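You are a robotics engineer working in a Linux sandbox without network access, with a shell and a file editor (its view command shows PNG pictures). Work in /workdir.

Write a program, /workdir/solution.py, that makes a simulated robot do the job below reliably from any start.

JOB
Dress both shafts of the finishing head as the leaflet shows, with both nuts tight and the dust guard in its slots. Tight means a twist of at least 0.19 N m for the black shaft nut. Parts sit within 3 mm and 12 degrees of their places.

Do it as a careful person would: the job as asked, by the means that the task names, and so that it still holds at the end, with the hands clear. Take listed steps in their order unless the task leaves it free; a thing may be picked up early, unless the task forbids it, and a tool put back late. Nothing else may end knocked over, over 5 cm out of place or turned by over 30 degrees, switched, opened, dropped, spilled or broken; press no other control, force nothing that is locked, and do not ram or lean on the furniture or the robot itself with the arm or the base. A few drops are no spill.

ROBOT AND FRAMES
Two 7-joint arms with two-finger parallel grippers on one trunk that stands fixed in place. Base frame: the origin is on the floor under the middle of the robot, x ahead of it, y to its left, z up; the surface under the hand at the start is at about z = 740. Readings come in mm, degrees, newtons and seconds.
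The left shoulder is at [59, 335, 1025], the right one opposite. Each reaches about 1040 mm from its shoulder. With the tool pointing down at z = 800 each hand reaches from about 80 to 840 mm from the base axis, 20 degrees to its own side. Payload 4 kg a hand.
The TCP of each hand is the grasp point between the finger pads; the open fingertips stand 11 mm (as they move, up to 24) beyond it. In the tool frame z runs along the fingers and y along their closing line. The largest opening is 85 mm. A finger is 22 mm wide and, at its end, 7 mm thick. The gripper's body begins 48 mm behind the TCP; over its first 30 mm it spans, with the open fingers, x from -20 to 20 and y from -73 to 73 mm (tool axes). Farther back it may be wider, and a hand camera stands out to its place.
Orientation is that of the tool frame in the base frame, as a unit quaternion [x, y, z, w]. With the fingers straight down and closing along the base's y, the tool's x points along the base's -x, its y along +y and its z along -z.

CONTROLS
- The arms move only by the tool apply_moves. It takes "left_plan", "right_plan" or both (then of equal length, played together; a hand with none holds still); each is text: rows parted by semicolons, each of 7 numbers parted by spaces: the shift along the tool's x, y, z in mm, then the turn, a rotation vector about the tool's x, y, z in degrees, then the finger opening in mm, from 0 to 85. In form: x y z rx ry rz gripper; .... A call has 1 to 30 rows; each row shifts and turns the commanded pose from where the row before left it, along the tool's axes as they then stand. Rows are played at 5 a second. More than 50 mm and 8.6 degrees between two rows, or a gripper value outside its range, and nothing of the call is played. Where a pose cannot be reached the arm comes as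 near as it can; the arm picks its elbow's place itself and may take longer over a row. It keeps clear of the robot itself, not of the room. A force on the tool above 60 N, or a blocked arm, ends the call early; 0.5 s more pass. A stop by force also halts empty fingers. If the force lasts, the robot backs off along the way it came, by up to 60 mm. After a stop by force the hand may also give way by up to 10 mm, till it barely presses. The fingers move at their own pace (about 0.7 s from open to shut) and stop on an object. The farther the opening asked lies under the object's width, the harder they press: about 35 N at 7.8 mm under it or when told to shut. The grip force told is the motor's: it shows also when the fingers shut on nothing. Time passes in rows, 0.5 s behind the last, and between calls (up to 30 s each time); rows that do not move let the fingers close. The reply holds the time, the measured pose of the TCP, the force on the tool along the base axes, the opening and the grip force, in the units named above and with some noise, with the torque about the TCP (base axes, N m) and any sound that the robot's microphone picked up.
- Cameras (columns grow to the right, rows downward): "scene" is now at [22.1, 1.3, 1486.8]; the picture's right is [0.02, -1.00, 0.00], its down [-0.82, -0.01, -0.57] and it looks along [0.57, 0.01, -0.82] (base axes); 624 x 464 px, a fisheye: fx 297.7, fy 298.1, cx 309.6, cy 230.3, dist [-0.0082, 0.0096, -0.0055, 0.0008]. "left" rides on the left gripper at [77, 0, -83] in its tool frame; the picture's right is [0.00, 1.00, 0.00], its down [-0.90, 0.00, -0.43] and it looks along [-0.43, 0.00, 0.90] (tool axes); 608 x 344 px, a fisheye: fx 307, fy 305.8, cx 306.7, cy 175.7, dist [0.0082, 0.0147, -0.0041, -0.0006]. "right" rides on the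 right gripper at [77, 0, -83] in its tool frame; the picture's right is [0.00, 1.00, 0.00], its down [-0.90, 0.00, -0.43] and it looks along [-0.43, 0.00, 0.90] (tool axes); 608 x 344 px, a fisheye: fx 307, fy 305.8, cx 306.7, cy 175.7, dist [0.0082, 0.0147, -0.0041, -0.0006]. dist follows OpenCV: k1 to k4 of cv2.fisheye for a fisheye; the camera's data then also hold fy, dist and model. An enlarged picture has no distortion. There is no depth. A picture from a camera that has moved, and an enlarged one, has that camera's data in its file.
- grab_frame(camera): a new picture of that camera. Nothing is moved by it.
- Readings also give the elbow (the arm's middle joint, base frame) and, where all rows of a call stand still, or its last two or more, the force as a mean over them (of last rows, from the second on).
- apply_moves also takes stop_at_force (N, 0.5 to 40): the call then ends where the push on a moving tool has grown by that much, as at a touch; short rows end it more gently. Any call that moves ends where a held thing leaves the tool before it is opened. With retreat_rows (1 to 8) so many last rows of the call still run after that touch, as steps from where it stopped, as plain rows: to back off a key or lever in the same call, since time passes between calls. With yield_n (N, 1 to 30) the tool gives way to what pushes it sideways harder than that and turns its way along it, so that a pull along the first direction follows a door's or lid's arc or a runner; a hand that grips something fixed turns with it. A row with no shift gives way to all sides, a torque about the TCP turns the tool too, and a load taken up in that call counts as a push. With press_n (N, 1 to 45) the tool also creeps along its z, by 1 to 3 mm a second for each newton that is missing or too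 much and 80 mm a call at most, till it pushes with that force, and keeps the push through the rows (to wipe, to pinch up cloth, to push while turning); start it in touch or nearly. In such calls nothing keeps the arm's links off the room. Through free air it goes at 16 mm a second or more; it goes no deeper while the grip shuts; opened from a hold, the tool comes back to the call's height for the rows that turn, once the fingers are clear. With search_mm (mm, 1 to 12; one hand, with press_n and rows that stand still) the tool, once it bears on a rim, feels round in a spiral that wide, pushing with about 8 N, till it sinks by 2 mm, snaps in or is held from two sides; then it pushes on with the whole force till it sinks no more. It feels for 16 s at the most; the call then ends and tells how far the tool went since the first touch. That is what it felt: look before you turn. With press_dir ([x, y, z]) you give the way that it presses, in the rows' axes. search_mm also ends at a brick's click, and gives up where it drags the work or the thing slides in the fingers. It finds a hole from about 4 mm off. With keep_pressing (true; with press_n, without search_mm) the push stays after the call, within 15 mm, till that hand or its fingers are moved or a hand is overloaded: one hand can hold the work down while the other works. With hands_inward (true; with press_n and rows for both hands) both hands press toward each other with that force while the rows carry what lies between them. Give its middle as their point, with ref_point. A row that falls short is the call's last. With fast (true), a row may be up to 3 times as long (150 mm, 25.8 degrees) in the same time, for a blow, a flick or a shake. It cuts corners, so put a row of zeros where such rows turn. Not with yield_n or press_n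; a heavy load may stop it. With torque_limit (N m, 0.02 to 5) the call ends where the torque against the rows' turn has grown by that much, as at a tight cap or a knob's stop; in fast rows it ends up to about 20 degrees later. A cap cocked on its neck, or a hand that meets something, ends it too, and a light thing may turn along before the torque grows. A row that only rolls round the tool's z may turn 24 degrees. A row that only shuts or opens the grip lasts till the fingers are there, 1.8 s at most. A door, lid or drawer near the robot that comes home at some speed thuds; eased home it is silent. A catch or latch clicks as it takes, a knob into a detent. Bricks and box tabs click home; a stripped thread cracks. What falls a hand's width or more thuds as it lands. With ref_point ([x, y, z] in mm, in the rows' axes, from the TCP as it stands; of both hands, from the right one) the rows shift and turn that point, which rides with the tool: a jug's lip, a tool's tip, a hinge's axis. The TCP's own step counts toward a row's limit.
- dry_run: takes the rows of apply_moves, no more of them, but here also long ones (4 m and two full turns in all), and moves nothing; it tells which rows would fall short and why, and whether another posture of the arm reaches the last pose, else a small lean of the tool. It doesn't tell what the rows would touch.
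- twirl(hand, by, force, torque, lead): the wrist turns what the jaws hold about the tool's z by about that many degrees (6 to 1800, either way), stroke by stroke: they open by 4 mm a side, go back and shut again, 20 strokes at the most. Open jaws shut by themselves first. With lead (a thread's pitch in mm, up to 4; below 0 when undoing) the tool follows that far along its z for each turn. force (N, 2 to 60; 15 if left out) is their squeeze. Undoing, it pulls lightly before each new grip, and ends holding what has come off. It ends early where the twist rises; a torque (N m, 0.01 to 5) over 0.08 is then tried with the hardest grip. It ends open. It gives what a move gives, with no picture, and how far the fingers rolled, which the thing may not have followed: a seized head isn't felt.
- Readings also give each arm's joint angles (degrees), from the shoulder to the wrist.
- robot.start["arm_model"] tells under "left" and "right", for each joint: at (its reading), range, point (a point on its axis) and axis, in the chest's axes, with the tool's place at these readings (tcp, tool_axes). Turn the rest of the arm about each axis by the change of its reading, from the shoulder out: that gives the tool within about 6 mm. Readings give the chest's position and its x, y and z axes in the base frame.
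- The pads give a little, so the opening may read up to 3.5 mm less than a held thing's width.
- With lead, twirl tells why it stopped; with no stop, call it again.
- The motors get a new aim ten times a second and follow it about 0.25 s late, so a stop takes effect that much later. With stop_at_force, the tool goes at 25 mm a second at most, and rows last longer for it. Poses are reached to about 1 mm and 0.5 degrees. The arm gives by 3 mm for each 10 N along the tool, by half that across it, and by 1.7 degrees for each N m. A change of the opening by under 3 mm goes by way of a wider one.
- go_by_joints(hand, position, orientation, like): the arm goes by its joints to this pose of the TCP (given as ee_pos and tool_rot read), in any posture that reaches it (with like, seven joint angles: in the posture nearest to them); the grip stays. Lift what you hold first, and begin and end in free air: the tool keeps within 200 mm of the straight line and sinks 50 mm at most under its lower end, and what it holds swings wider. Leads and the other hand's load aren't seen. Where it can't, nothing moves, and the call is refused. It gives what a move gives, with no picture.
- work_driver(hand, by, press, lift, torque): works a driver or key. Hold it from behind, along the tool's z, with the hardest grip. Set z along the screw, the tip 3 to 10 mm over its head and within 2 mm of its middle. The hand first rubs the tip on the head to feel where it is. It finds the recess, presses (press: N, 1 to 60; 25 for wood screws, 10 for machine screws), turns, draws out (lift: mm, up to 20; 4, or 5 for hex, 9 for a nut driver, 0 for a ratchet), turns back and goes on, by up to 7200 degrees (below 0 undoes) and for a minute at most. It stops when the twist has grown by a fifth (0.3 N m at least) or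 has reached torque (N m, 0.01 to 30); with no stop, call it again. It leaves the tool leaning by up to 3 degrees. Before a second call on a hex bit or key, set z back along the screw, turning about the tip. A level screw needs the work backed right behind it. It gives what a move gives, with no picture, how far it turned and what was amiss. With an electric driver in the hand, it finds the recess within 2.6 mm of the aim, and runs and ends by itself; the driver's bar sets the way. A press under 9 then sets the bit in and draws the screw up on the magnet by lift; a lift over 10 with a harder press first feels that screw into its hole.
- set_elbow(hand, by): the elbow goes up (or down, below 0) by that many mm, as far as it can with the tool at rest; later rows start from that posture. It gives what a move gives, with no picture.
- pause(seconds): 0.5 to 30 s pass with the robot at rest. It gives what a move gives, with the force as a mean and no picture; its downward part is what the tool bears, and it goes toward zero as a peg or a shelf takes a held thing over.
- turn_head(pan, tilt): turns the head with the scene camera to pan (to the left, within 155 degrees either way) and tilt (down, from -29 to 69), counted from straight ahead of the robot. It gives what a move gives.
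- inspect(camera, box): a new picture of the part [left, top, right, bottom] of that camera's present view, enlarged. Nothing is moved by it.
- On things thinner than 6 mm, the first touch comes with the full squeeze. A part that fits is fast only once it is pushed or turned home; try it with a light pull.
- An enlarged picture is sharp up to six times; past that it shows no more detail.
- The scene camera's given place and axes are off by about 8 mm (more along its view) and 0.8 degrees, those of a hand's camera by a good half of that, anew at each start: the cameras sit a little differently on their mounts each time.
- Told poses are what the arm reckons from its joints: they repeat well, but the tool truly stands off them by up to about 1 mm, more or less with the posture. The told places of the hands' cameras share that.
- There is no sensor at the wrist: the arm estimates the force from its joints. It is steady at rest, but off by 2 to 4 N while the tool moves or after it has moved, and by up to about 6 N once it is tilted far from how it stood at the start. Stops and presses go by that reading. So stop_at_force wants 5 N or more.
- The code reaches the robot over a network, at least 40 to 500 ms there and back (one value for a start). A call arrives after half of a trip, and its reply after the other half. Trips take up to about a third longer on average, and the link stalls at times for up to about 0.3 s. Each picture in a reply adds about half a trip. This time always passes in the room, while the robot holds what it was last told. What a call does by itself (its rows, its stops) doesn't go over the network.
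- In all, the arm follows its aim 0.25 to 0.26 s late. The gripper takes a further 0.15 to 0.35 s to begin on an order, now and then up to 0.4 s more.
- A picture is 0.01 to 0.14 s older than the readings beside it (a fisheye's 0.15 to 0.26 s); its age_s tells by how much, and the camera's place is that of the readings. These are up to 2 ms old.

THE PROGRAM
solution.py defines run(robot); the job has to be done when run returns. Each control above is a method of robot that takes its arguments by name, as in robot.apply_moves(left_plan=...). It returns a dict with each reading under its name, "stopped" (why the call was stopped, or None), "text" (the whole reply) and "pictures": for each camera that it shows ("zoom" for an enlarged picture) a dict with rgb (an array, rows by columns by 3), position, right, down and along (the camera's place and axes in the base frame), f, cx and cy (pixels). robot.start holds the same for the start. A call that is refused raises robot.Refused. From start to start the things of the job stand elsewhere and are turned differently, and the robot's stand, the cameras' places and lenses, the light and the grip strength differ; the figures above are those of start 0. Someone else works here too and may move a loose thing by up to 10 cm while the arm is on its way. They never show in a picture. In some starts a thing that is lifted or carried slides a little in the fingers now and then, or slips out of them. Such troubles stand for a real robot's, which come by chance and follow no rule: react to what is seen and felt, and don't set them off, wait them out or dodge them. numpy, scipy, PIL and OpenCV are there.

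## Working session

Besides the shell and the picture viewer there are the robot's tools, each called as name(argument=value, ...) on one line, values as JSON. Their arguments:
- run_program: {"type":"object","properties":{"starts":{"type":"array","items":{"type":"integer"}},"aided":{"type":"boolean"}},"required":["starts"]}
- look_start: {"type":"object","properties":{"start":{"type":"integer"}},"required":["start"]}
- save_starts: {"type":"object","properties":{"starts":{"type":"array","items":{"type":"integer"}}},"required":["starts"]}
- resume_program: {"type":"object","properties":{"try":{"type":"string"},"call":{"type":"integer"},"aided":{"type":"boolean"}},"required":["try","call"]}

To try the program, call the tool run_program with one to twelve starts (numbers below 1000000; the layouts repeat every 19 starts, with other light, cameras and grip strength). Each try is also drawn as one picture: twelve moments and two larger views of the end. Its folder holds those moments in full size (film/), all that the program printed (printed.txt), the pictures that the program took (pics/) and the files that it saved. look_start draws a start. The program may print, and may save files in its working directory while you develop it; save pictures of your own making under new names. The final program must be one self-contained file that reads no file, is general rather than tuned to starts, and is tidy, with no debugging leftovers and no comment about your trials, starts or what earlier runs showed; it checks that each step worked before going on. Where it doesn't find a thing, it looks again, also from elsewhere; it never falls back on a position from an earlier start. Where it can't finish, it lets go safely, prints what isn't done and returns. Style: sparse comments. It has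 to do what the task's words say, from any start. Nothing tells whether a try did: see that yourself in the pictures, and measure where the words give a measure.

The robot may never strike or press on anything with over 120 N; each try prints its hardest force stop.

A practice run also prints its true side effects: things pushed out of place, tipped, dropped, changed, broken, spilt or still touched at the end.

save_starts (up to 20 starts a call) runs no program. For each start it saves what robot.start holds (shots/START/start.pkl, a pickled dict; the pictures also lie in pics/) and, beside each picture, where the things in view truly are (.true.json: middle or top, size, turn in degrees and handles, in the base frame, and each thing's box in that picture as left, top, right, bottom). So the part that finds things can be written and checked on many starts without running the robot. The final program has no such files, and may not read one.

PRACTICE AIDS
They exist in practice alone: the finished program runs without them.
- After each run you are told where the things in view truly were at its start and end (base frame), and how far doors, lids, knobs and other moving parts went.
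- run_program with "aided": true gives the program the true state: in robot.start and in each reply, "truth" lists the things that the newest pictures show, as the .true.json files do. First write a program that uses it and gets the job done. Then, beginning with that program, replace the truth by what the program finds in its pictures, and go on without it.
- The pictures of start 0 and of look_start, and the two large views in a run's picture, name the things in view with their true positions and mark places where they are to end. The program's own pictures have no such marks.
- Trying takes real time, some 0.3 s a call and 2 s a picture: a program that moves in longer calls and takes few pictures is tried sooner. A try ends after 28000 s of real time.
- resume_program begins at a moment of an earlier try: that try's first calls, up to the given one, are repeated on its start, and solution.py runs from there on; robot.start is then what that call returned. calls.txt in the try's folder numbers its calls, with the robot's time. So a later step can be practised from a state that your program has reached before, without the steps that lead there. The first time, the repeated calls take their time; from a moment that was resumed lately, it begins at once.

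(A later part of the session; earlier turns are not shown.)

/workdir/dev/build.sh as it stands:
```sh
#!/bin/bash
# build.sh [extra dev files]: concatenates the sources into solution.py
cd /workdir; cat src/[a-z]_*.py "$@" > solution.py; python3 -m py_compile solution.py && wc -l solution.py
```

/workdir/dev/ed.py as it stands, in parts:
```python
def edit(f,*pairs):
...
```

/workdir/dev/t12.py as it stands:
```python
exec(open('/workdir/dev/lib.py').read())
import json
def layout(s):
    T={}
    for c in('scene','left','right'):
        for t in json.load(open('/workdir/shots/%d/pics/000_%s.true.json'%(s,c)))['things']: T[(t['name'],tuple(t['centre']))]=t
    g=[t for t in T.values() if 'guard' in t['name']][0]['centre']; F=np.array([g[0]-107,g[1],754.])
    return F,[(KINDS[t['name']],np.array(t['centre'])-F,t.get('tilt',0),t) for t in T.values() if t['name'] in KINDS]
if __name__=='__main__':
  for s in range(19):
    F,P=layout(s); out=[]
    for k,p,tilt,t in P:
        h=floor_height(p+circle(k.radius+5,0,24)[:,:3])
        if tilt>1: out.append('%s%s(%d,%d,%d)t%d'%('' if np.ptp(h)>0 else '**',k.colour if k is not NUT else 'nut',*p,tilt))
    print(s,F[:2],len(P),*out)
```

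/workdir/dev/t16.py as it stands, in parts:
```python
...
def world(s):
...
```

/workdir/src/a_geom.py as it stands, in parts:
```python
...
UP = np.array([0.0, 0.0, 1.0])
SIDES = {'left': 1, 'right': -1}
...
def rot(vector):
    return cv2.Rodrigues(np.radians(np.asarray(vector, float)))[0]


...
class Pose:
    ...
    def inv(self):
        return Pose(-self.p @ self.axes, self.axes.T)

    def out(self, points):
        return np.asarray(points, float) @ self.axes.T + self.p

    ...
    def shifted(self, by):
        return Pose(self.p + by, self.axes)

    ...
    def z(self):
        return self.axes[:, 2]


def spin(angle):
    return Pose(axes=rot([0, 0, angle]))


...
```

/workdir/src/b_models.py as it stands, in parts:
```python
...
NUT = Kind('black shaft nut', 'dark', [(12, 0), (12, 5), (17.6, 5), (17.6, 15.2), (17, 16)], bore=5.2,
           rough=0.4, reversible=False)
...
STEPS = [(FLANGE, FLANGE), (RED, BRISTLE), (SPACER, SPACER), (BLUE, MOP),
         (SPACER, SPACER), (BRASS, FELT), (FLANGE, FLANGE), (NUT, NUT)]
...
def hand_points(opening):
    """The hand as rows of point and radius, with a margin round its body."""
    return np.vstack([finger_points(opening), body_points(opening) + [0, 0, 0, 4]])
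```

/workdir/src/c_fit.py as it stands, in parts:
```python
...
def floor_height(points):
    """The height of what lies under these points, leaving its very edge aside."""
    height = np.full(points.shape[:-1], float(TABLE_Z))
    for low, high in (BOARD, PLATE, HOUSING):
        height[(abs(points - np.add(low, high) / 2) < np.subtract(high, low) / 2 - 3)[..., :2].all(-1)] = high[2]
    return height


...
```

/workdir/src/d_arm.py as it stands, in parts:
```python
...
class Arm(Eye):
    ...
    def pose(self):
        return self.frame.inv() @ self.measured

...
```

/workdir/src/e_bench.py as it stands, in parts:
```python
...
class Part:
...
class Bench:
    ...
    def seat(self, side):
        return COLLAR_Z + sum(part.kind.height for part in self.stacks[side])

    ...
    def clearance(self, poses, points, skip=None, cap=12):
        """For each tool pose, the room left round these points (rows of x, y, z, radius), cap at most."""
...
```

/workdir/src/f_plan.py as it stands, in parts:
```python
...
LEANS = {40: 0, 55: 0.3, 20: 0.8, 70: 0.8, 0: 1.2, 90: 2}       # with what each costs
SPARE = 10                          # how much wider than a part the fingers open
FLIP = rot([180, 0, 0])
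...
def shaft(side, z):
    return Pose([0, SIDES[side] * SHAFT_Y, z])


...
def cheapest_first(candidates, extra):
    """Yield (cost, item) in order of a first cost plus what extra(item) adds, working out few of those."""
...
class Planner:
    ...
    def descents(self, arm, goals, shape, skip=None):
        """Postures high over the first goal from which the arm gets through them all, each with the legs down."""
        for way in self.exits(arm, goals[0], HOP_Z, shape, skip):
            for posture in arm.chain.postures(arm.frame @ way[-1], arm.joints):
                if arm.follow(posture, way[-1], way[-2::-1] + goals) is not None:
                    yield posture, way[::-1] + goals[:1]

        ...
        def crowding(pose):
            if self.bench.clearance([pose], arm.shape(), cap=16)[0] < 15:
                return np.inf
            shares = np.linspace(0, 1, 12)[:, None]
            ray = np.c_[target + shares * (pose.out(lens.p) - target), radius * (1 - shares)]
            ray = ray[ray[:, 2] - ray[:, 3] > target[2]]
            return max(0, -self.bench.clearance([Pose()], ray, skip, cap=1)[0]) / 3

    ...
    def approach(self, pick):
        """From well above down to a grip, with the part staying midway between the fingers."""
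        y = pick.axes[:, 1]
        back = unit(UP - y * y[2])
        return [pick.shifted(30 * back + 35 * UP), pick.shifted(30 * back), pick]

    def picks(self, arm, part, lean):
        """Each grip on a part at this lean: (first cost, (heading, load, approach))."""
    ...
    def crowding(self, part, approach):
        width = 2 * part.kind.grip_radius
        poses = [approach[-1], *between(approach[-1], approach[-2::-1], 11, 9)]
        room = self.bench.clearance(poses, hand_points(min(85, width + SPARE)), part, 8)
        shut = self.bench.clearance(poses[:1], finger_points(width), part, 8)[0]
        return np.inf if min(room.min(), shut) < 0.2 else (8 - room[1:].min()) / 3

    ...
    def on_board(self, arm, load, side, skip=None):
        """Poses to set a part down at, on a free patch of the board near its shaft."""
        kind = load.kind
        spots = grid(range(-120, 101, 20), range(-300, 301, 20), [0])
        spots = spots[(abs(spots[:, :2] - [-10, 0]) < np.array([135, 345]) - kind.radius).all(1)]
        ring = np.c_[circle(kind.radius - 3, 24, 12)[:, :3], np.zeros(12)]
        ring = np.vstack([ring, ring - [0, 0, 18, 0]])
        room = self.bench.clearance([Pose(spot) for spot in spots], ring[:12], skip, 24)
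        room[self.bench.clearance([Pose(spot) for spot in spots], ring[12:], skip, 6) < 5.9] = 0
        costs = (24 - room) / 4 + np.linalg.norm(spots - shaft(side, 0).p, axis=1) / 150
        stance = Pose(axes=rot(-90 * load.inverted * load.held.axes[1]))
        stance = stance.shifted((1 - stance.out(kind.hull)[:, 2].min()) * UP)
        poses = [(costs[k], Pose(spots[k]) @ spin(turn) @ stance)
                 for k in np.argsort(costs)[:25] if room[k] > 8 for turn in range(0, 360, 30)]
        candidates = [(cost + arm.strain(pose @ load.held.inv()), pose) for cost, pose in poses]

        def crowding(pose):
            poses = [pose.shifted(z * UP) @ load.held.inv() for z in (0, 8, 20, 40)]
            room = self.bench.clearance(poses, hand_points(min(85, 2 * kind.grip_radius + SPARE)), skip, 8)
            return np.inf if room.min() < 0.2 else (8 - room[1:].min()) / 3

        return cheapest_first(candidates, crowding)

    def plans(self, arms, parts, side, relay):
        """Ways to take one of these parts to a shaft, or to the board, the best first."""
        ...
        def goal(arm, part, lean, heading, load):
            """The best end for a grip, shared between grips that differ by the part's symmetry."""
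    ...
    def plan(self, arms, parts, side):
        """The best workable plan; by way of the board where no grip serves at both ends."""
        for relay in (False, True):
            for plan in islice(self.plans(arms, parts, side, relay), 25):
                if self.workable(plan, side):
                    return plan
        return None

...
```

```bash
cd /workdir; cat dev/t16.py; cat src/a_geom.py | sed -n 1,126p; cat > dev/t34.py <<'E'
import sys; argv=sys.argv; sys.argv=argv[:1]
exec(open('/workdir/dev/t16.py').read())
for lay in map(int,argv[1:]):
    arms,b=world(lay); b.parts=[]
    for st in STEPS[:7]:
        for side,k in zip(SIDES,st): b.stacks[side].append(Part(k,shaft(side,b.seat(side))))
    p=(20,200)
    part=Part(NUT,Pose([*p,16+floor_height(np.array([[*p,0.]]))[0]],FLIP),1); b.parts=[part]; pl=Planner(b); out=[]
    r=pl.plan(arms,[part],'left')
    pick=r.approach[-1]; end=r.goal@r.load.held.inv()
    part.pose=end@pick.inv()@part.pose
    print(part.pose.p.round(),part.pose.z.round(2))
    for arm in arms:
        for lean in LEANS:
            for c,(h,load,ap) in pl.picks(arm,part,lean):
                if c<np.inf: print(arm.name,lean,h,round(c,1),ap[-1].z.round(2),pl.crowding(part,ap), any(pl.descents(arm,ap,hand_points(45))))
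E
python3 dev/t34.py 3
```

```text
__name__='x'; exec(open('/workdir/dev/t12.py').read())
class R: pass
def world(s):
    r=R(); r.start=pickle.load(open('/workdir/shots/%d/start.pkl'%s,'rb')); link=Link(r); F,P=layout(s)
    arms=[Arm(link,x) for x in SIDES]; b=Bench(); b.guard=Part(GUARD,Pose([107,0,0])); b.leaflet=Pose(*pickle.load(open('/workdir/dev/leaf.pkl','rb')).get(s,([230,150,-14],rot([0,30.5,0]))))
    for a in arms:
        a.frame=Pose(F); park=Pose([430,a.sign*720,1000],attitude(a.sign*45,30))
        for hd in(90,-90):
            j=a.chain.follow(a.joints,between(a.measured,[Pose([430,a.sign*450,1060],attitude(hd,0)),park],60,12))
            if j is not None and abs(j[6])<100: break
        else: print('no park')
        link.readings[a.name+'_joint angles']=j; a.commanded=park
    for k,p,tilt,t in P:
        n=np.array([np.sign(p[0])*(abs(p[0]+10)>145),np.sign(p[1])*(abs(p[1])>355),0.]); 
        ax=np.cos(np.radians(tilt))*UP+np.sin(np.radians(tilt))*unit(n) if tilt>1 and n.any() else UP
        pose=Pose(p,tipping(unit(ax))@rot([0,0,t['yaw']]))@Pose(-k.middle)
        pts=pose.out(k.hull); pose=pose.shifted(UP*max(0,-(pts[:,2]-floor_height(pts)).min()))
        b.parts.append(Part(k,pose,1))
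    return arms,b
if __name__=='x' and len(sys.argv)>1:
  for s in map(int,sys.argv[1:]):
    arms,b=world(s); pl=Planner(b); out=[]; t0=time.time()
    for step in STEPS:
        for side,k in zip(SIDES,step):
            if not b.loose(k): continue
            p=pl.plan(arms,b.loose(k),side)
            if p is None: out.append('NONE %s %s'%(k.colour,[q.middle.round() for q in b.loose(k)])); q=b.loose(k)[0]
            else:
                q=p.part; lean=angle_between(p.load.held.z,-np.eye(3)[2])
                out.append('%s%s%s:%d/%.1f/%d'%('RELAY ' if p.relay else '',k.colour[:2],p.arm.name[0].upper(),round(lean),p.cost,p.goal.p[2]-b.seat(side)))
            b.parts.remove(q); q.pose=shaft(side,b.seat(side)); b.stacks[side].append(q)
    print(s,'%.0fs'%(time.time()-t0),*out)
"""Dress both shafts of the finishing head, tighten the nuts and fit the dust guard."""
from dataclasses import dataclass, field
from itertools import islice

import cv2
import numpy as np
from scipy.spatial.transform import Rotation

UP = np.array([0.0, 0.0, 1.0])
SIDES = {'left': 1, 'right': -1}


# ---------------------------------------------------------------- geometry (mm, degrees)

def unit(v):
    return v / np.maximum(np.linalg.norm(v, axis=-1, keepdims=True), 1e-12)


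def rot(vector):
    return cv2.Rodrigues(np.radians(np.asarray(vector, float)))[0]


def rotvec(matrix):
    return Rotation.from_matrix(matrix).as_rotvec(degrees=True)


def wrap(angle, period=360):
    return (angle + period / 2) % period - period / 2


def angle_between(a, b):
    return np.degrees(np.arccos(np.clip(unit(a) @ unit(b), -1, 1)))


def bearing(v):
    return np.degrees(np.arctan2(v[1], v[0]))


def tipping(axis):
    """The least rotation that takes the vertical to this axis."""
    hinge = np.cross(UP, axis)
    if np.linalg.norm(hinge) < 1e-9:
        hinge = np.array([1.0, 0, 0])
    return rot(unit(hinge) * angle_between(UP, axis))


def attitude(heading, lean):
    """Tool axes with the camera toward heading and the fingers leaning that way too."""
    return rot([0, 0, heading]) @ rot([0, -lean, 0]) @ np.diag([1.0, -1, -1])


class Pose:
    def __init__(self, p=(0, 0, 0), axes=None):
        self.p = np.array(p, float)
        self.axes = np.eye(3) if axes is None else axes

    def __matmul__(self, other):
        return Pose(self.out(other.p), self.axes @ other.axes)

    def inv(self):
        return Pose(-self.p @ self.axes, self.axes.T)

    def out(self, points):
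        return np.asarray(points, float) @ self.axes.T + self.p

    def into(self, points):
        return (np.asarray(points, float) - self.p) @ self.axes

    def shifted(self, by):
        return Pose(self.p + by, self.axes)

    def toward(self, other, share):
        turn = rot(share * rotvec(self.axes.T @ other.axes))
        return Pose(self.p + share * (other.p - self.p), self.axes @ turn)

    def gap(self, other):
        return np.linalg.norm(self.p - other.p), np.linalg.norm(rotvec(self.axes.T @ other.axes))

    @property
    def z(self):
        return self.axes[:, 2]


def spin(angle):
    return Pose(axes=rot([0, 0, angle]))


def lifted(pose, z):
    return pose.shifted(UP * max(0, z - pose.p[2]))


def circle(radius, z, count, x=0.0, y=0.0):
    """Edge samples: rows of point and tangent."""
    a = (np.arange(count) + 0.3) * 2 * np.pi / count
    c, s = np.cos(a), np.sin(a)
    return np.c_[x + radius * c, y + radius * s, z + 0 * a, -s, c, 0 * a]


def segment(a, b, count):
    a, b = np.array(a, float), np.array(b, float)
    share = 0.08 + 0.84 * (np.arange(count) + 0.5) / count
    return np.c_[a + share[:, None] * (b - a), np.tile(unit(b - a), (count, 1))]


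def rectangle(x, y, z, half_x, half_y, count):
    ends = [(x + i * half_x, y + j * half_y, z) for i, j in ((1, 1), (-1, 1), (-1, -1), (1, -1))]
    return np.vstack([segment(ends[k - 1], ends[k], count) for k in range(4)])


def grid(*values):
    return np.stack(np.meshgrid(*values), -1).reshape(-1, len(values)).astype(float)


def corners(box):
    return grid(*zip(*box))


def box_distance(points, low, high):
    d = np.maximum(np.asarray(low) - points, points - np.asarray(high))
    return np.linalg.norm(np.maximum(d, 0), axis=-1) + np.minimum(d.max(-1), 0)


def cylinder_distance(points, radius, low, high):
    a = np.hypot(points[..., 0], points[..., 1]) - radius
    b = np.maximum(low - points[..., 2], points[..., 2] - high)
    return np.hypot(np.maximum(a, 0), np.maximum(b, 0)) + np.minimum(np.maximum(a, b), 0)
[ 14. 168.  19.] [-0.87 -0.5   0.  ]
left 55 30 3.4 [ 0.29  0.64 -0.71] inf True
left 55 40 2.9 [ 0.36  0.53 -0.77] inf True
left 55 50 2.4 [ 0.43  0.41 -0.81] inf True
left 55 60 1.8 [ 0.5   0.29 -0.82] inf True
left 55 70 2.3 [ 0.57  0.16 -0.81] inf True
left 55 80 3.0 [ 0.64  0.04 -0.77] inf True
left 55 90 4.1 [ 0.7  -0.07 -0.71] inf True
left 70 30 3.8 [ 0.06  0.58 -0.81] inf True
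left 70 40 3.3 [ 0.14  0.45 -0.88] inf True
left 70 50 2.7 [ 0.21  0.31 -0.93] inf True
left 70 60 2.1 [ 0.3   0.17 -0.94] inf True
left 70 70 2.7 [ 0.38  0.03 -0.93] inf True
left 70 80 3.3 [ 0.46 -0.11 -0.88] inf True
left 70 90 4.5 [ 0.53 -0.24 -0.81] inf True
left 0 210 4.8 [ 0.87  0.5  -0.  ] inf True
left 0 220 4.3 [ 0.87  0.5  -0.  ] inf True
left 0 230 3.8 [ 0.87  0.5  -0.  ] inf True
left 0 240 3.3 [ 0.87  0.5  -0.  ] inf True
left 0 250 3.8 [ 0.87  0.5  -0.  ] inf True
left 0 260 4.3 [ 0.87  0.5  -0.  ] inf True
left 0 270 4.8 [ 0.87  0.5  -0.  ] inf True
left 90 30 4.9 [-0.25  0.43 -0.87] inf True
left 90 40 4.5 [-0.17  0.3  -0.94] inf True
left 90 50 4.0 [-0.09  0.15 -0.98] inf True
left 90 60 3.6 [ 0.  0. -1.] 0.7586730325330393 True
left 90 70 4.2 [ 0.09 -0.15 -0.98] 0.0 True
left 90 80 4.9 [ 0.17 -0.3  -0.94] 0.0 True
left 90 90 5.5 [ 0.25 -0.43 -0.87] inf True
right 55 30 4.9 [ 0.29  0.64 -0.71] inf True
right 55 40 4.4 [ 0.36  0.53 -0.77] inf True
right 55 50 4.0 [ 0.43  0.41 -0.81] inf True
right 55 60 3.5 [ 0.5   0.29 -0.82] inf True
right 55 70 4.0 [ 0.57  0.16 -0.81] inf True
right 55 80 4.6 [ 0.64  0.04 -0.77] inf True
right 55 90 5.1 [ 0.7  -0.07 -0.71] inf True
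right 70 30 5.5 [ 0.06  0.58 -0.81] inf True
right 70 40 4.9 [ 0.14  0.45 -0.88] inf True
right 70 50 4.4 [ 0.21  0.31 -0.93] inf True
right 70 60 4.0 [ 0.3   0.17 -0.94] inf True
right 70 70 4.5 [ 0.38  0.03 -0.93] inf True
right 70 80 5.1 [ 0.46 -0.11 -0.88] inf True
right 70 90 5.6 [ 0.53 -0.24 -0.81] inf True
right 0 210 3.8 [ 0.87  0.5  -0.  ] inf True
right 0 220 3.3 [ 0.87  0.5  -0.  ] inf True
right 0 230 2.8 [ 0.87  0.5  -0.  ] inf True
right 0 240 2.3 [ 0.87  0.5  -0.  ] inf True
right 0 250 2.8 [ 0.87  0.5  -0.  ] inf True
right 0 260 3.4 [ 0.87  0.5  -0.  ] inf True
right 0 270 3.9 [ 0.87  0.5  -0.  ] inf True
right 90 30 6.7 [-0.25  0.43 -0.87] inf True
right 90 40 6.1 [-0.17  0.3  -0.94] inf True
right 90 50 5.6 [-0.09  0.15 -0.98] inf True
right 90 60 5.3 [ 0.  0. -1.] 0.7586730325330393 True
right 90 70 6.3 [ 0.09 -0.15 -0.98] 0.0 True
right 90 80 7.3 [ 0.17 -0.3  -0.94] 0.0 True
right 90 90 8.4 [ 0.25 -0.43 -0.87] inf True
```

```bash
cd /workdir; cat dev/ed.py; python3 - <<'E'
import sys; sys.path.insert(0,'dev')
from ed import edit
edit('f_plan.py', ("        stance = Pose(axes=rot(-90", "        return cheapest_first(candidates, crowding)\n\n    def plans"),
'''        stance = Pose(axes=rot(-90 * load.inverted * load.held.axes[1])) @ Pose(-kind.middle)
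        stance = stance.shifted((1 - stance.out(kind.hull)[:, 2].min()) * UP)

        def hands(place):
            """The tool as it lets go; a part left on its edge will be taken from the other side."""
            return [place @ spin(turn) @ stance @ load.held.inv() for turn in (0, 180)[:1 + load.inverted]]

        def crowding(place):
            poses = [pose.shifted(z * UP) for z in (0, 8, 20, 40) for pose in hands(place)]
            room = self.bench.clearance(poses, hand_points(min(85, 2 * kind.grip_radius + SPARE)), skip, 8)
            return np.inf if room.min() < 0.2 else (8 - room[len(poses) // 4:].min()) / 3

        places = [(costs[k], Pose(spots[k]) @ spin(turn))
                  for k in np.argsort(costs)[:25 + 50 * load.inverted] if room[k] > 8 for turn in range(0, 360, 30)]
        candidates = [(cost + sum(map(arm.strain, hands(place))), place) for cost, place in places]
        return ((cost, place @ stance) for cost, place in cheapest_first(candidates, crowding))

    def plans''')
E
sed -n '/def on_board/,/def plans/p' src/f_plan.py; bash dev/build.sh; time python3 dev/t33.py 3 4 5 12
```

```text
def edit(f,*pairs):
    p='/workdir/src/'+f; s=open(p).read()
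    for a,b in zip(pairs[::2],pairs[1::2]):
        if isinstance(a,tuple):
            i=s.index(a[0]); j=s.index(a[1],i+1) if a[1] else len(s); s=s[:i]+b+s[j:]
        else:
            assert s.count(a)==1,(s.count(a),a); s=s.replace(a,b)
    open(p,'w').write(s)
    def on_board(self, arm, load, side, skip=None):
        """Poses to set a part down at, on a free patch of the board near its shaft."""
        kind = load.kind
        spots = grid(range(-120, 101, 20), range(-300, 301, 20), [0])
        spots = spots[(abs(spots[:, :2] - [-10, 0]) < np.array([135, 345]) - kind.radius).all(1)]
        ring = np.c_[circle(kind.radius - 3, 24, 12)[:, :3], np.zeros(12)]
        ring = np.vstack([ring, ring - [0, 0, 18, 0]])
        room = self.bench.clearance([Pose(spot) for spot in spots], ring[:12], skip, 24)
        room[self.bench.clearance([Pose(spot) for spot in spots], ring[12:], skip, 6) < 5.9] = 0
        costs = (24 - room) / 4 + np.linalg.norm(spots - shaft(side, 0).p, axis=1) / 150
        stance = Pose(axes=rot(-90 * load.inverted * load.held.axes[1])) @ Pose(-kind.middle)
        stance = stance.shifted((1 - stance.out(kind.hull)[:, 2].min()) * UP)

        def hands(place):
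            """The tool as it lets go; a part left on its edge will be taken from the other side."""
            return [place @ spin(turn) @ stance @ load.held.inv() for turn in (0, 180)[:1 + load.inverted]]

        def crowding(place):
            poses = [pose.shifted(z * UP) for z in (0, 8, 20, 40) for pose in hands(place)]
            room = self.bench.clearance(poses, hand_points(min(85, 2 * kind.grip_radius + SPARE)), skip, 8)
            return np.inf if room.min() < 0.2 else (8 - room[len(poses) // 4:].min()) / 3

        places = [(costs[k], Pose(spots[k]) @ spin(turn))
                  for k in np.argsort(costs)[:25 + 50 * load.inverted] if room[k] > 8 for turn in range(0, 360, 30)]
        candidates = [(cost + sum(map(arm.strain, hands(place))), place) for cost, place in places]
        return ((cost, place @ stance) for cost, place in cheapest_first(candidates, crowding))

    def plans        return cheapest_first(candidates, crowding)  File "solution.py", line 1364
    def plans        return cheapest_first(candidates, crowding)
                     ^^^^^^
SyntaxError: expected '('
Traceback (most recent call last):
  File "/workdir/dev/t33.py", line 2, in <module>
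    exec(open('/workdir/dev/t16.py').read())
    ~~~~^^^^^^^^^^^^^^^^^^^^^^^^^^^^^^^^^^^^
  File "<string>", line 1, in <module>
  File "<string>", line 1, in <module>
  File "<string>", line 3, in <module>
  File "/workdir/src/f_plan.py", line 203
    def plans        return cheapest_first(candidates, crowding)
                     ^^^^^^
SyntaxError: expected '('

real	0m0.597s
user	0m0.632s
sys	0m0.063s
```

```bash
cd /workdir; python3 - <<'E'
import sys; sys.path.insert(0,'dev')
from ed import edit
edit('f_plan.py', "    def plans        return cheapest_first(candidates, crowding)\n\n    def plans", "    def plans")
E
bash dev/build.sh; time python3 dev/t33.py 3 5 > /tmp/o1 & cd /workdir;  python3 dev/t33.py 4 12; wait; cat /tmp/o1
```

```text
1989 solution.py
4 (-100, 20) left relay1 inv1 lean 40->50 cost 2.2 tilt 90 low 0.9 (4s)| left relay1 inv0 lean 35->55 cost 1.3 tilt 0 low 1.0 (0s)| left relay0 inv0 lean 0->0 cost 3.8 tilt 0 low 173.3 (0s)|
4 (20, 200) left relay1 inv1 lean 40->50 cost 2.2 tilt 90 low 1.0 (3s)| left relay1 inv0 lean 35->55 cost 1.3 tilt 0 low 1.0 (0s)| left relay0 inv0 lean 0->0 cost 3.8 tilt 0 low 173.3 (0s)|
4 (-190, 100) left relay1 inv1 lean 40->50 cost 2.9 tilt 90 low 1.0 (4s)| left relay1 inv0 lean 35->55 cost 1.3 tilt 0 low 1.0 (0s)| left relay0 inv0 lean 0->0 cost 3.8 tilt 0 low 173.3 (0s)|
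4 (-80, -200) left relay1 inv1 lean 40->50 cost 2.4 tilt 90 low 0.9 (3s)| left relay1 inv0 lean 35->55 cost 1.3 tilt 0 low 1.0 (0s)| left relay0 inv0 lean 0->0 cost 3.8 tilt 0 low 173.3 (0s)|
no park
3 (-100, 20) left relay1 inv1 lean 40->50 cost 2.7 tilt 90 low 0.9 (10s)| left relay1 inv0 lean 35->55 cost 2.1 tilt 0 low 1.0 (0s)| left relay0 inv0 lean 0->0 cost 2.0 tilt 0 low 173.3 (0s)|
3 (20, 200) left relay1 inv1 lean 40->50 cost 2.6 tilt 90 low 1.1 (9s)| left relay1 inv0 lean 35->55 cost 2.1 tilt 0 low 1.0 (1s)| left relay0 inv0 lean 0->0 cost 2.0 tilt 0 low 173.3 (0s)|
3 (-190, 100) left relay1 inv1 lean 40->50 cost 4.1 tilt 90 low 0.9 (8s)| left relay1 inv0 lean 35->55 cost 2.1 tilt 0 low 1.0 (0s)| left relay0 inv0 lean 0->0 cost 2.0 tilt 0 low 173.3 (0s)|
3 (-80, -200) left relay1 inv1 lean 40->50 cost 3.0 tilt 90 low 0.9 (6s)| left relay1 inv0 lean 35->55 cost 2.1 tilt 0 low 1.0 (0s)| left relay0 inv0 lean 0->0 cost 2.0 tilt 0 low 173.3 (0s)|
5 (-100, 20) left relay1 inv1 lean 40->50 cost 3.0 tilt 90 low 0.9 (11s)| left relay1 inv0 lean 35->55 cost 2.6 tilt 0 low 1.0 (1s)| left relay0 inv0 lean 0->0 cost 1.9 tilt 0 low 173.3 (0s)|
5 (20, 200) left relay1 inv1 lean 40->50 cost 3.1 tilt 90 low 1.1 (10s)| left relay1 inv0 lean 35->55 cost 2.6 tilt 0 low 1.0 (1s)| left relay0 inv0 lean 0->0 cost 1.9 tilt 0 low 173.3 (0s)|
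5 (-190, 100) left relay1 inv1 lean 40->50 cost 4.1 tilt 90 low 0.9 (10s)| left relay1 inv0 lean 35->55 cost 2.6 tilt 0 low 1.0 (1s)| left relay0 inv0 lean 0->0 cost 1.9 tilt 0 low 173.3 (0s)|
5 (-80, -200) left relay1 inv1 lean 40->50 cost 3.5 tilt 90 low 0.9 (10s)| left relay1 inv0 lean 35->55 cost 2.6 tilt 0 low 1.0 (1s)| left relay0 inv0 lean 0->0 cost 1.9 tilt 0 low 173.3 (0s)|Traceback (most recent call last):
  File "/workdir/dev/t33.py", line 10, in <module>
    t=time.time(); r=pl.plan(arms,[part],'left')
                     ~~~~~~~^^^^^^^^^^^^^^^^^^^^
  File "/workdir/src/f_plan.py", line 242, in plan
    if self.workable(plan, side):
       ~~~~~~~~~~~~~^^^^^^^^^^^^
  File "/workdir/src/f_plan.py", line 235, in workable
    return (any(self.descents(plan.arm, plan.approach, hand)) and
            ~~~^^^^^^^^^^^^^^^^^^^^^^^^^^^^^^^^^^^^^^^^^^^^^^
  File "/workdir/src/f_plan.py", line 99, in descents
    for posture in arm.chain.postures(arm.frame @ way[-1], arm.joints):
                   ~~~~~~~~~~~~~~~~~~^^^^^^^^^^^^^^^^^^^^^^^^^^^^^^^^^
  File "/workdir/src/d_arm.py", line 98, in postures
    return sorted(found, key=lambda joints: np.linalg.norm(joints[2::2]) + np.linalg.norm(joints - like) / 3)
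  File "/workdir/src/d_arm.py", line 98, in <lambda>
    return sorted(found, key=lambda joints: np.linalg.norm(joints[2::2]) + np.linalg.norm(joints - like) / 3)
                                                                                          ~~~~~~~^~~~~~
TypeError: unsupported operand type(s) for -: 'float' and 'NoneType'

real	1m19.112s
user	1m18.704s
sys	0m0.127s
```

```bash
cd /workdir; grep -H -E "slipped|held thing|askew" runs/0{2[1-7]}*/log.txt | cut -c1-230
```

```text
grep: runs/0{2[1-7]}*/log.txt: No such file or directory
```

```bash
cd /workdir; grep -H -E "slipped|held thing|askew" runs/02[1-7]*/log.txt | cut -c1-260
```

```text
runs/024_start0/log.txt:[470 849s cpu55 p75]     apply_moves r  [-183.   -21.8   44.7] F [-1.   1.7  1.1] w 38.5 0.0 j [  35   33   -8  125 -105  -19   71] stopped in row 1 (right hand): the held thing left the tool; the commanded 
runs/024_start0/log.txt:[470 849s cpu55 p75] TROUBLE the steel flange slipped out of the fingers
runs/024_start30/log.txt:[353 640s cpu67 p59] TROUBLE the orange spacer slipped out of the fingers
runs/024_start30/log.txt:[369 664s cpu68 p61] TROUBLE the orange spacer slipped out of the fingers
runs/025_start4/log.txt:[466 779s cpu80 p73] TROUBLE the steel flange slipped out of the fingers
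runs/025_start4/log.txt:[468 780s cpu80 p73]     apply_moves l  [-156.9 -102.5   89.6] F [ 0.5 -0.6  0.3] w 38.4 0.1 j [   6   55  -51   99 -108  -15  154] stopped in row 1 (left hand): the held thing left the tool; the commanded p
runs/025_start4/log.txt:[526 880s cpu88 p81]     apply_moves l  [-19.1  53.7 243.9] F [0.  0.6 0.7] w 38.1 0.0 j [  -8   39  -54   93 -122  -30  143] stopped in row 11 (left hand): the held thing left the tool; the commanded  heard: thud
runs/025_start4/log.txt:[527 881s cpu88 p81] TROUBLE the left arm did not arrive: stopped in row 11 (left hand): the held thing left the tool; the commanded pose is now the measured one
runs/025_start4/log.txt:[527 881s cpu88 p81] TROUBLE the steel flange slipped out of the fingers
runs/025_start5/log.txt:[91 161s cpu20 p24]     apply_moves l  [ -2.   83.8 252.9] F [ 0.4 -1.3 -0.3] w 38.0 0.1 j [  4  18 -15 122  92 -36 -52] stopped in row 11 (left hand): the held thing left the tool; the commanded  heard: thud
runs/025_start5/log.txt:[92 162s cpu20 p24] TROUBLE the left arm did not arrive: stopped in row 11 (left hand): the held thing left the tool; the commanded pose is now the measured one
runs/025_start5/log.txt:[92 162s cpu20 p24] TROUBLE the steel flange slipped out of the fingers
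runs/027_start5/log.txt:[327 586s cpu67 p54] TROUBLE the white cloth mop slipped out of the fingers
```

```bash
cd /workdir; cat dev/lg.sh; bash dev/lg.sh 025_start4 455 545 210; echo; bash dev/lg.sh 025_start5 80 115 210
```

```text
#!/bin/bash
# lg.sh run from to : log lines between two call numbers
awk -v a=$2 -v b=$3 '{n=substr($1,2)+0} n>=a && n<=b && !/dry every/' /workdir/runs/$1/log.txt | sed -E 's/ cpu[0-9]+//; s/apply_moves/mv/; s/ +/ /g; s/\[ /[/g' | cut -c1-${4:-200}
[456 766s p72] mv l [-169.6 -92.5 77. ] F [0.6 0.8 -1.1] w 85.1 0.1 j [20 56 -50 81 -128 -50 154] 
[458 767s p73] examined steel flange left [-156.2 -108.1 0.6] tilt 1.5 yaw -0 0.64
[458 767s p73] plan steel flange left ('left', '', np.float64(0.3), 'lean 40', array([-156. , -108.1, 5.1]), array([0. , 68. , 156.5]))
[460 770s p73] mv l [-157.2 -103.1 90.8] F [-0.6 -0.5 -0.1] w 58.5 0.1 j [6 55 -50 99 -110 -14 155] 
[462 772s p73] mv l [-155.8 -102.6 54.8] F [0.4 -0.6 -0.9] w 58.5 0.0 j [11 55 -40 100 -104 -6 147] 
[463 774s p73] mv l {'stop_at_force': 9} [-156.9 -102.7 25.2] F [1.1 -1.1 -0.9] w 58.5 0.0 j [21 53 -23 100 -107 7 144] 
[464 776s p73] mv l [-157.1 -102.7 25.4] F [0.9 -1.4 -0.3] w 47.9 37.9 j [21 53 -23 100 -107 7 144] 
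[465 777s p73] mv l [-156.1 -102.3 54.4] F [-0.4 -0.3 -2.1] w 47.9 38.3 j [11 55 -40 100 -103 -6 147] 
[466 779s p73] mv l [-156.8 -102.3 89.9] F [0.9 -0.7 0.2] w 38.4 0.0 j [6 55 -51 99 -108 -15 154] 
[466 779s p73] TROUBLE the steel flange slipped out of the fingers
[466 779s p73] plan steel flange left ('right', '', np.float64(0.3), 'lean 40', array([-125.8, 220.3, 5. ]), array([0. , 68. , 156.5]))
[468 780s p73] mv l [-156.9 -102.5 89.6] F [0.5 -0.6 0.3] w 38.4 0.1 j [6 55 -51 99 -108 -15 154] stopped in row 1 (left hand): the held thing left the tool; the commanded p
[469 790s p73] go_by_joints l [-234.7 750.3 331.1] F [1.7 0.9 -0.8] w 38.4 0.0 j [-45 14 3 89 -2 52 4] 
[471 795s p73] mv r [-163.4 160.8 105.4] F [2.1 -0.2 0.9] w 84.8 0.1 j [23 43 -28 110 -22 -15 42] 
[475 802s p74] mv r [-133.5 201.6 72.5] F [0.5 2. -0.4] w 84.8 0.0 j [52 53 13 67 -18 47 20] 
[477 803s p75] examined steel flange right [-124.8 220.8 0. ] tilt 0.0 yaw -0 0.61
[477 803s p75] plan steel flange left ('right', '', np.float64(0.3), 'lean 40', array([-124.8, 220.8, 4.5]), array([0. , 68. , 156.5]))
[479 806s p75] mv r [-126.2 216. 89.8] F [0.6 -1.8 1.8] w 58.0 0.1 j [21 53 -26 83 -24 20 68] 
[481 808s p75] mv r [-126. 216.1 54.3] F [1.2 -1.6 0.5] w 58.0 0.1 j [20 57 -28 84 -23 16 70] 
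[482 810s p75] mv r {'stop_at_force': 9} [-125.1 215.6 24.2] F [1.6 -0.5 1. ] w 58.0 0.0 j [20 61 -29 84 -22 13 72] 
[483 812s p75] mv r [-125.5 215.7 24.2] F [1.9 -1.6 0.3] w 47.9 40.1 j [20 61 -29 84 -22 13 72] 
[484 813s p75] mv r [-126.1 216. 54.6] F [2.6 0.8 -0.6] w 47.9 40.0 j [20 57 -28 84 -23 16 70] 
[485 815s p75] mv r [-125.8 215.9 89.6] F [2.6 -0.1 -1.1] w 47.9 40.3 j [21 53 -26 83 -23 20 67] 
[487 818s p75] mv r [-5.2 65.5 228.1] F [2. -0.4 -0.8] w 47.9 40.5 j [43 34 19 87 -26 22 20] 
[489 820s p76] held steel flange 0.75 [-0.4 -0. 1. ] [0.3 1.4 -0.5]
[490 821s p76] mv r [-4.1 65.5 212.2] F [4. -0.2 -0.4] w 47.9 39.8 j [43 35 18 89 -26 17 20] 
[491 824s p76] mv r {'stop_at_force': 8} [-4. 66. 181.] F [1.2 1.4 1.6] w 47.9 40.2 j [41 37 14 91 -27 12 22] 
[492 825s p76] mv r [-3.9 66.1 181.4] F [3.5 0.2 1.6] w 58.0 0.0 j [41 37 14 91 -27 12 22] heard: thud
[493 827s p76] mv r [-3.5 66.4 227.5] F [1.3 2.9 -0.2] w 58.0 0.1 j [44 34 19 88 -25 20 19] 
[495 830s p76] mv r [-50.6 32.4 205.7] F [2.3 -0.3 -1.2] w 85.1 0.0 j [24 41 -11 126 -4 -61 8] 
[497 832s p77] seat steel flange 0.19 [0.1 -0.3 25.4] 1.1
[499 835s p77] mv r [-19.1 -0.2 206.7] F [2.8 0.5 0.5] w 85.1 0.1 j [-8 44 -22 94 106 -40 -56] 
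[501 837s p78] seat steel flange 0.00 None None
[503 842s p78] mv r [-62.8 74.1 205.6] F [4.8 -0.6 -0.7] w 85.1 0.1 j [57 49 -4 97 -80 -69 35] 
[505 843s p79] seat steel flange 0.00 None None
[505 843s p79] plan steel flange left ('left', '', np.float64(1.3), 'lean 40', array([-156. , -108.1, 4.5]), array([0. , 68. , 156.5]))
[507 846s p79] mv r [-62.5 73.9 320.2] F [4.8 1. -1.7] w 85.1 0.1 j [56 38 -5 93 -87 -68 51] 
[508 853s p79] go_by_joints r [-234. -691.1 331. ] F [-0.1 0.1 -3.4] w 85.1 0.2 j [-46 14 2 89 -2 52 3] 
[510 858s p79] mv l [-199.2 -50.2 105.9] F [0.4 -0.9 -1.3] w 85.1 0.1 j [2 52 -57 121 -45 -33 77] 
[514 864s p80] mv l [-169.1 -91.7 76.3] F [1.3 0.6 -0.3] w 85.1 0.0 j [19 56 -51 81 -127 -50 154] 
[516 865s p81] examined steel flange left [-155.4 -107.1 0.5] tilt 1.4 yaw -0 0.64
[516 865s p81] plan steel flange left ('left', '', np.float64(0.3), 'lean 40', array([-155.3, -107.1, 5. ]), array([0. , 68. , 156.5]))
[518 868s p81] mv l [-156.4 -102.3 90.8] F [0.1 -0.8 -0.4] w 58.0 0.2 j [6 55 -50 99 -109 -14 154] 
[520 870s p81] mv l [-157. -101.1 55. ] F [0.3 -0.2 -1.5] w 58.0 0.0 j [12 54 -39 100 -103 -4 147] 
[521 872s p81] mv l {'stop_at_force': 9} [-156.5 -102.1 25.5] F [-1.1 -0.9 -0.4] w 58.0 0.1 j [21 53 -22 100 -108 8 145] 
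[522 873s p81] mv l [-156.4 -101.9 25.4] F [-0.9 -0.7 0.2] w 47.6 38.4 j [21 53 -22 100 -108 8 145] 
[523 875s p81] mv l [-155.5 -101.4 54.7] F [0. 0.1 -2.4] w 47.6 38.3 j [11 55 -40 100 -101 -5 144] 
[524 877s p81] mv l [-155.8 -102.1 89.6] F [0. -1. -1.6] w 47.6 38.4 j [5 56 -52 99 -107 -15 153] 
[526 880s p81] mv l [-19.1 53.7 243.9] F [0. 0.6 0.7] w 38.1 0.0 j [-8 39 -54 93 -122 -30 143] stopped in row 11 (left hand): the held thing left the tool; the commanded heard: thud
[527 881s p81] TROUBLE the left arm did not arrive: stopped in row 11 (left hand): the held thing left the tool; the commanded pose is now the measured one
[527 881s p81] TROUBLE the steel flange slipped out of the fingers
[529 884s p81] mv l [-72.4 83.2 208. ] F [0.7 0.4 -0.9] w 85.1 0.1 j [12 33 -34 124 -46 -47 38] 
[531 885s p82] seat steel flange 0.00 None None
[533 888s p82] mv l [-41.1 119.3 205.7] F [-0.4 -2. 0.1] w 85.1 0.0 j [-42 71 -70 116 26 -17 49] 
[535 890s p83] seat steel flange 0.00 None None
[537 892s p83] mv l [-40.6 119.7 320. ] F [0.4 -1.5 -0.7] w 85.1 0.1 j [-46 58 -80 112 20 -6 41] 
[538 898s p83] go_by_joints l [3.2 133.7 320. ] F [0.1 -2.6 0.8] w 85.1 0.0 j [-11 55 -10 56 -64 90 112] 
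[539 899s p83] mv l [2.2 132.2 207. ] F [-1.2 -3. 1.1] w 85.1 0.0 j [-11 64 -10 61 -64 86 124] 
[541 900s p84] seat steel flange 0.17 [-0.3 -0. 22. ] 0.2
[541 900s p84] plan steel flange left None
[543 906s p84] mv l [2. 133.2 320.2] F [0.4 -2.7 0.2] w 85.1 0.1 j [-11 55 -12 57 -64 90 112] 
[544 913s p84] go_by_joints l [-147.3 82.3 319.9] F [0.7 0.7 -1.5] w 85.1 0.0 j [46 8 0 125 -74 -28 55] 
[545 915s p84] mv l [-147.5 82.5 135.1] F [1.3 0.5 -0.3] w 85.1 0.0 j [37 39 -12 136 -37 -60 11] 

[81 140s p24] mv l [24.1 222.1 320.2] F [0.1 0.4 -0.4] w 58.4 0.0 j [36 6 0 103 25 51 -54] 
[82 147s p24] go_by_joints l [57.5 233.8 320. ] F [0.9 0. -0.1] w 58.4 0.1 j [-10 12 -2 114 111 -53 -68] 
[83 149s p24] mv l [57.2 233.2 87.5] F [0.2 -2. 2.3] w 58.4 0.0 j [-10 44 -3 127 74 -50 -10] 
[85 151s p24] mv l [57.9 234.5 52.4] F [0.6 -1.2 2.4] w 58.4 0.0 j [-10 50 -2 127 70 -52 -3] 
[86 153s p24] mv l {'stop_at_force': 9} [57. 234.6 22.3] F [1.8 -1. 1.4] w 58.4 0.1 j [-10 55 -2 126 68 -54 1] 
[87 155s p24] mv l [57.1 234.6 22.6] F [1.8 -1.2 0.7] w 46.5 35.4 j [-10 55 -2 126 68 -54 1] 
[88 157s p24] mv l [57.8 234.1 52.2] F [-0.2 -0.3 -0.6] w 46.5 34.9 j [-9 50 -2 127 70 -52 -4] 
[89 158s p24] mv l [57.1 234. 87.3] F [0.3 -1.1 -1.6] w 46.5 35.5 j [-10 44 -3 127 74 -50 -10] 
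[91 161s p24] mv l [-2. 83.8 252.9] F [0.4 -1.3 -0.3] w 38.0 0.1 j [4 18 -15 122 92 -36 -52] stopped in row 11 (left hand): the held thing left the tool; the commanded heard: thud
[92 162s p24] TROUBLE the left arm did not arrive: stopped in row 11 (left hand): the held thing left the tool; the commanded pose is now the measured one
[92 162s p24] TROUBLE the steel flange slipped out of the fingers
[94 165s p24] mv l [-1.1 230.7 120. ] F [-0.7 -1.1 1.3] w 85.1 0.1 j [-17 45 -7 114 115 -62 -25] 
[96 166s p25] seat steel flange 0.19 [-0.1 0. 82.1] 1.1
[98 170s p25] mv l [1.3 -2.6 185.4] F [-1.8 0.8 -0.2] w 85.1 0.1 j [65 46 43 66 150 -78 -117] 
[100 171s p26] seat steel flange 0.17 [-0.3 -0.1 0.3] 2.6
[102 174s p26] mv l [62.9 34.8 185.8] F [-1.5 -1.7 0.5] w 85.1 0.0 j [61 52 56 61 140 -85 -166] 
[104 175s p27] seat steel flange 0.21 [-0.2 -0.3 -0.3] 1.9
[104 175s p27] plan steel flange left ('left', '', np.float64(1.5), 'lean 55', array([-115.3, 46.7, 5. ]), array([0. , 68. , 41.5]))
[106 180s p27] mv l [-97.9 38.5 127.3] F [0.5 0.5 1.8] w 85.1 0.0 j [88 47 65 95 135 -69 -162] 
[110 188s p28] mv l [-113.7 85.8 65.4] F [-0.5 0. 1.2] w 85.1 0.1 j [29 32 -1 127 100 -25 -46] 
[112 189s p29] TROUBLE the steel flange is not where it was
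[112 189s p29] plan steel flange left ('right', '', np.float64(1.5), 'lean 40', array([-108.6, 119.4, 5. ]), array([0. , 68. , 59.3]))
[114 194s p29] mv l [-113.2 86.6 320.5] F [0.3 0.8 -1.1] w 85.1 0.1 j [52 5 24 104 147 -60 -105] 
[115 206s p29] go_by_joints l [-35.3 799.5 329. ] F [-2.8 1.5 -1.1] w 85.1 0.1 j [-48 14 -2 89 0 52 2] 
```

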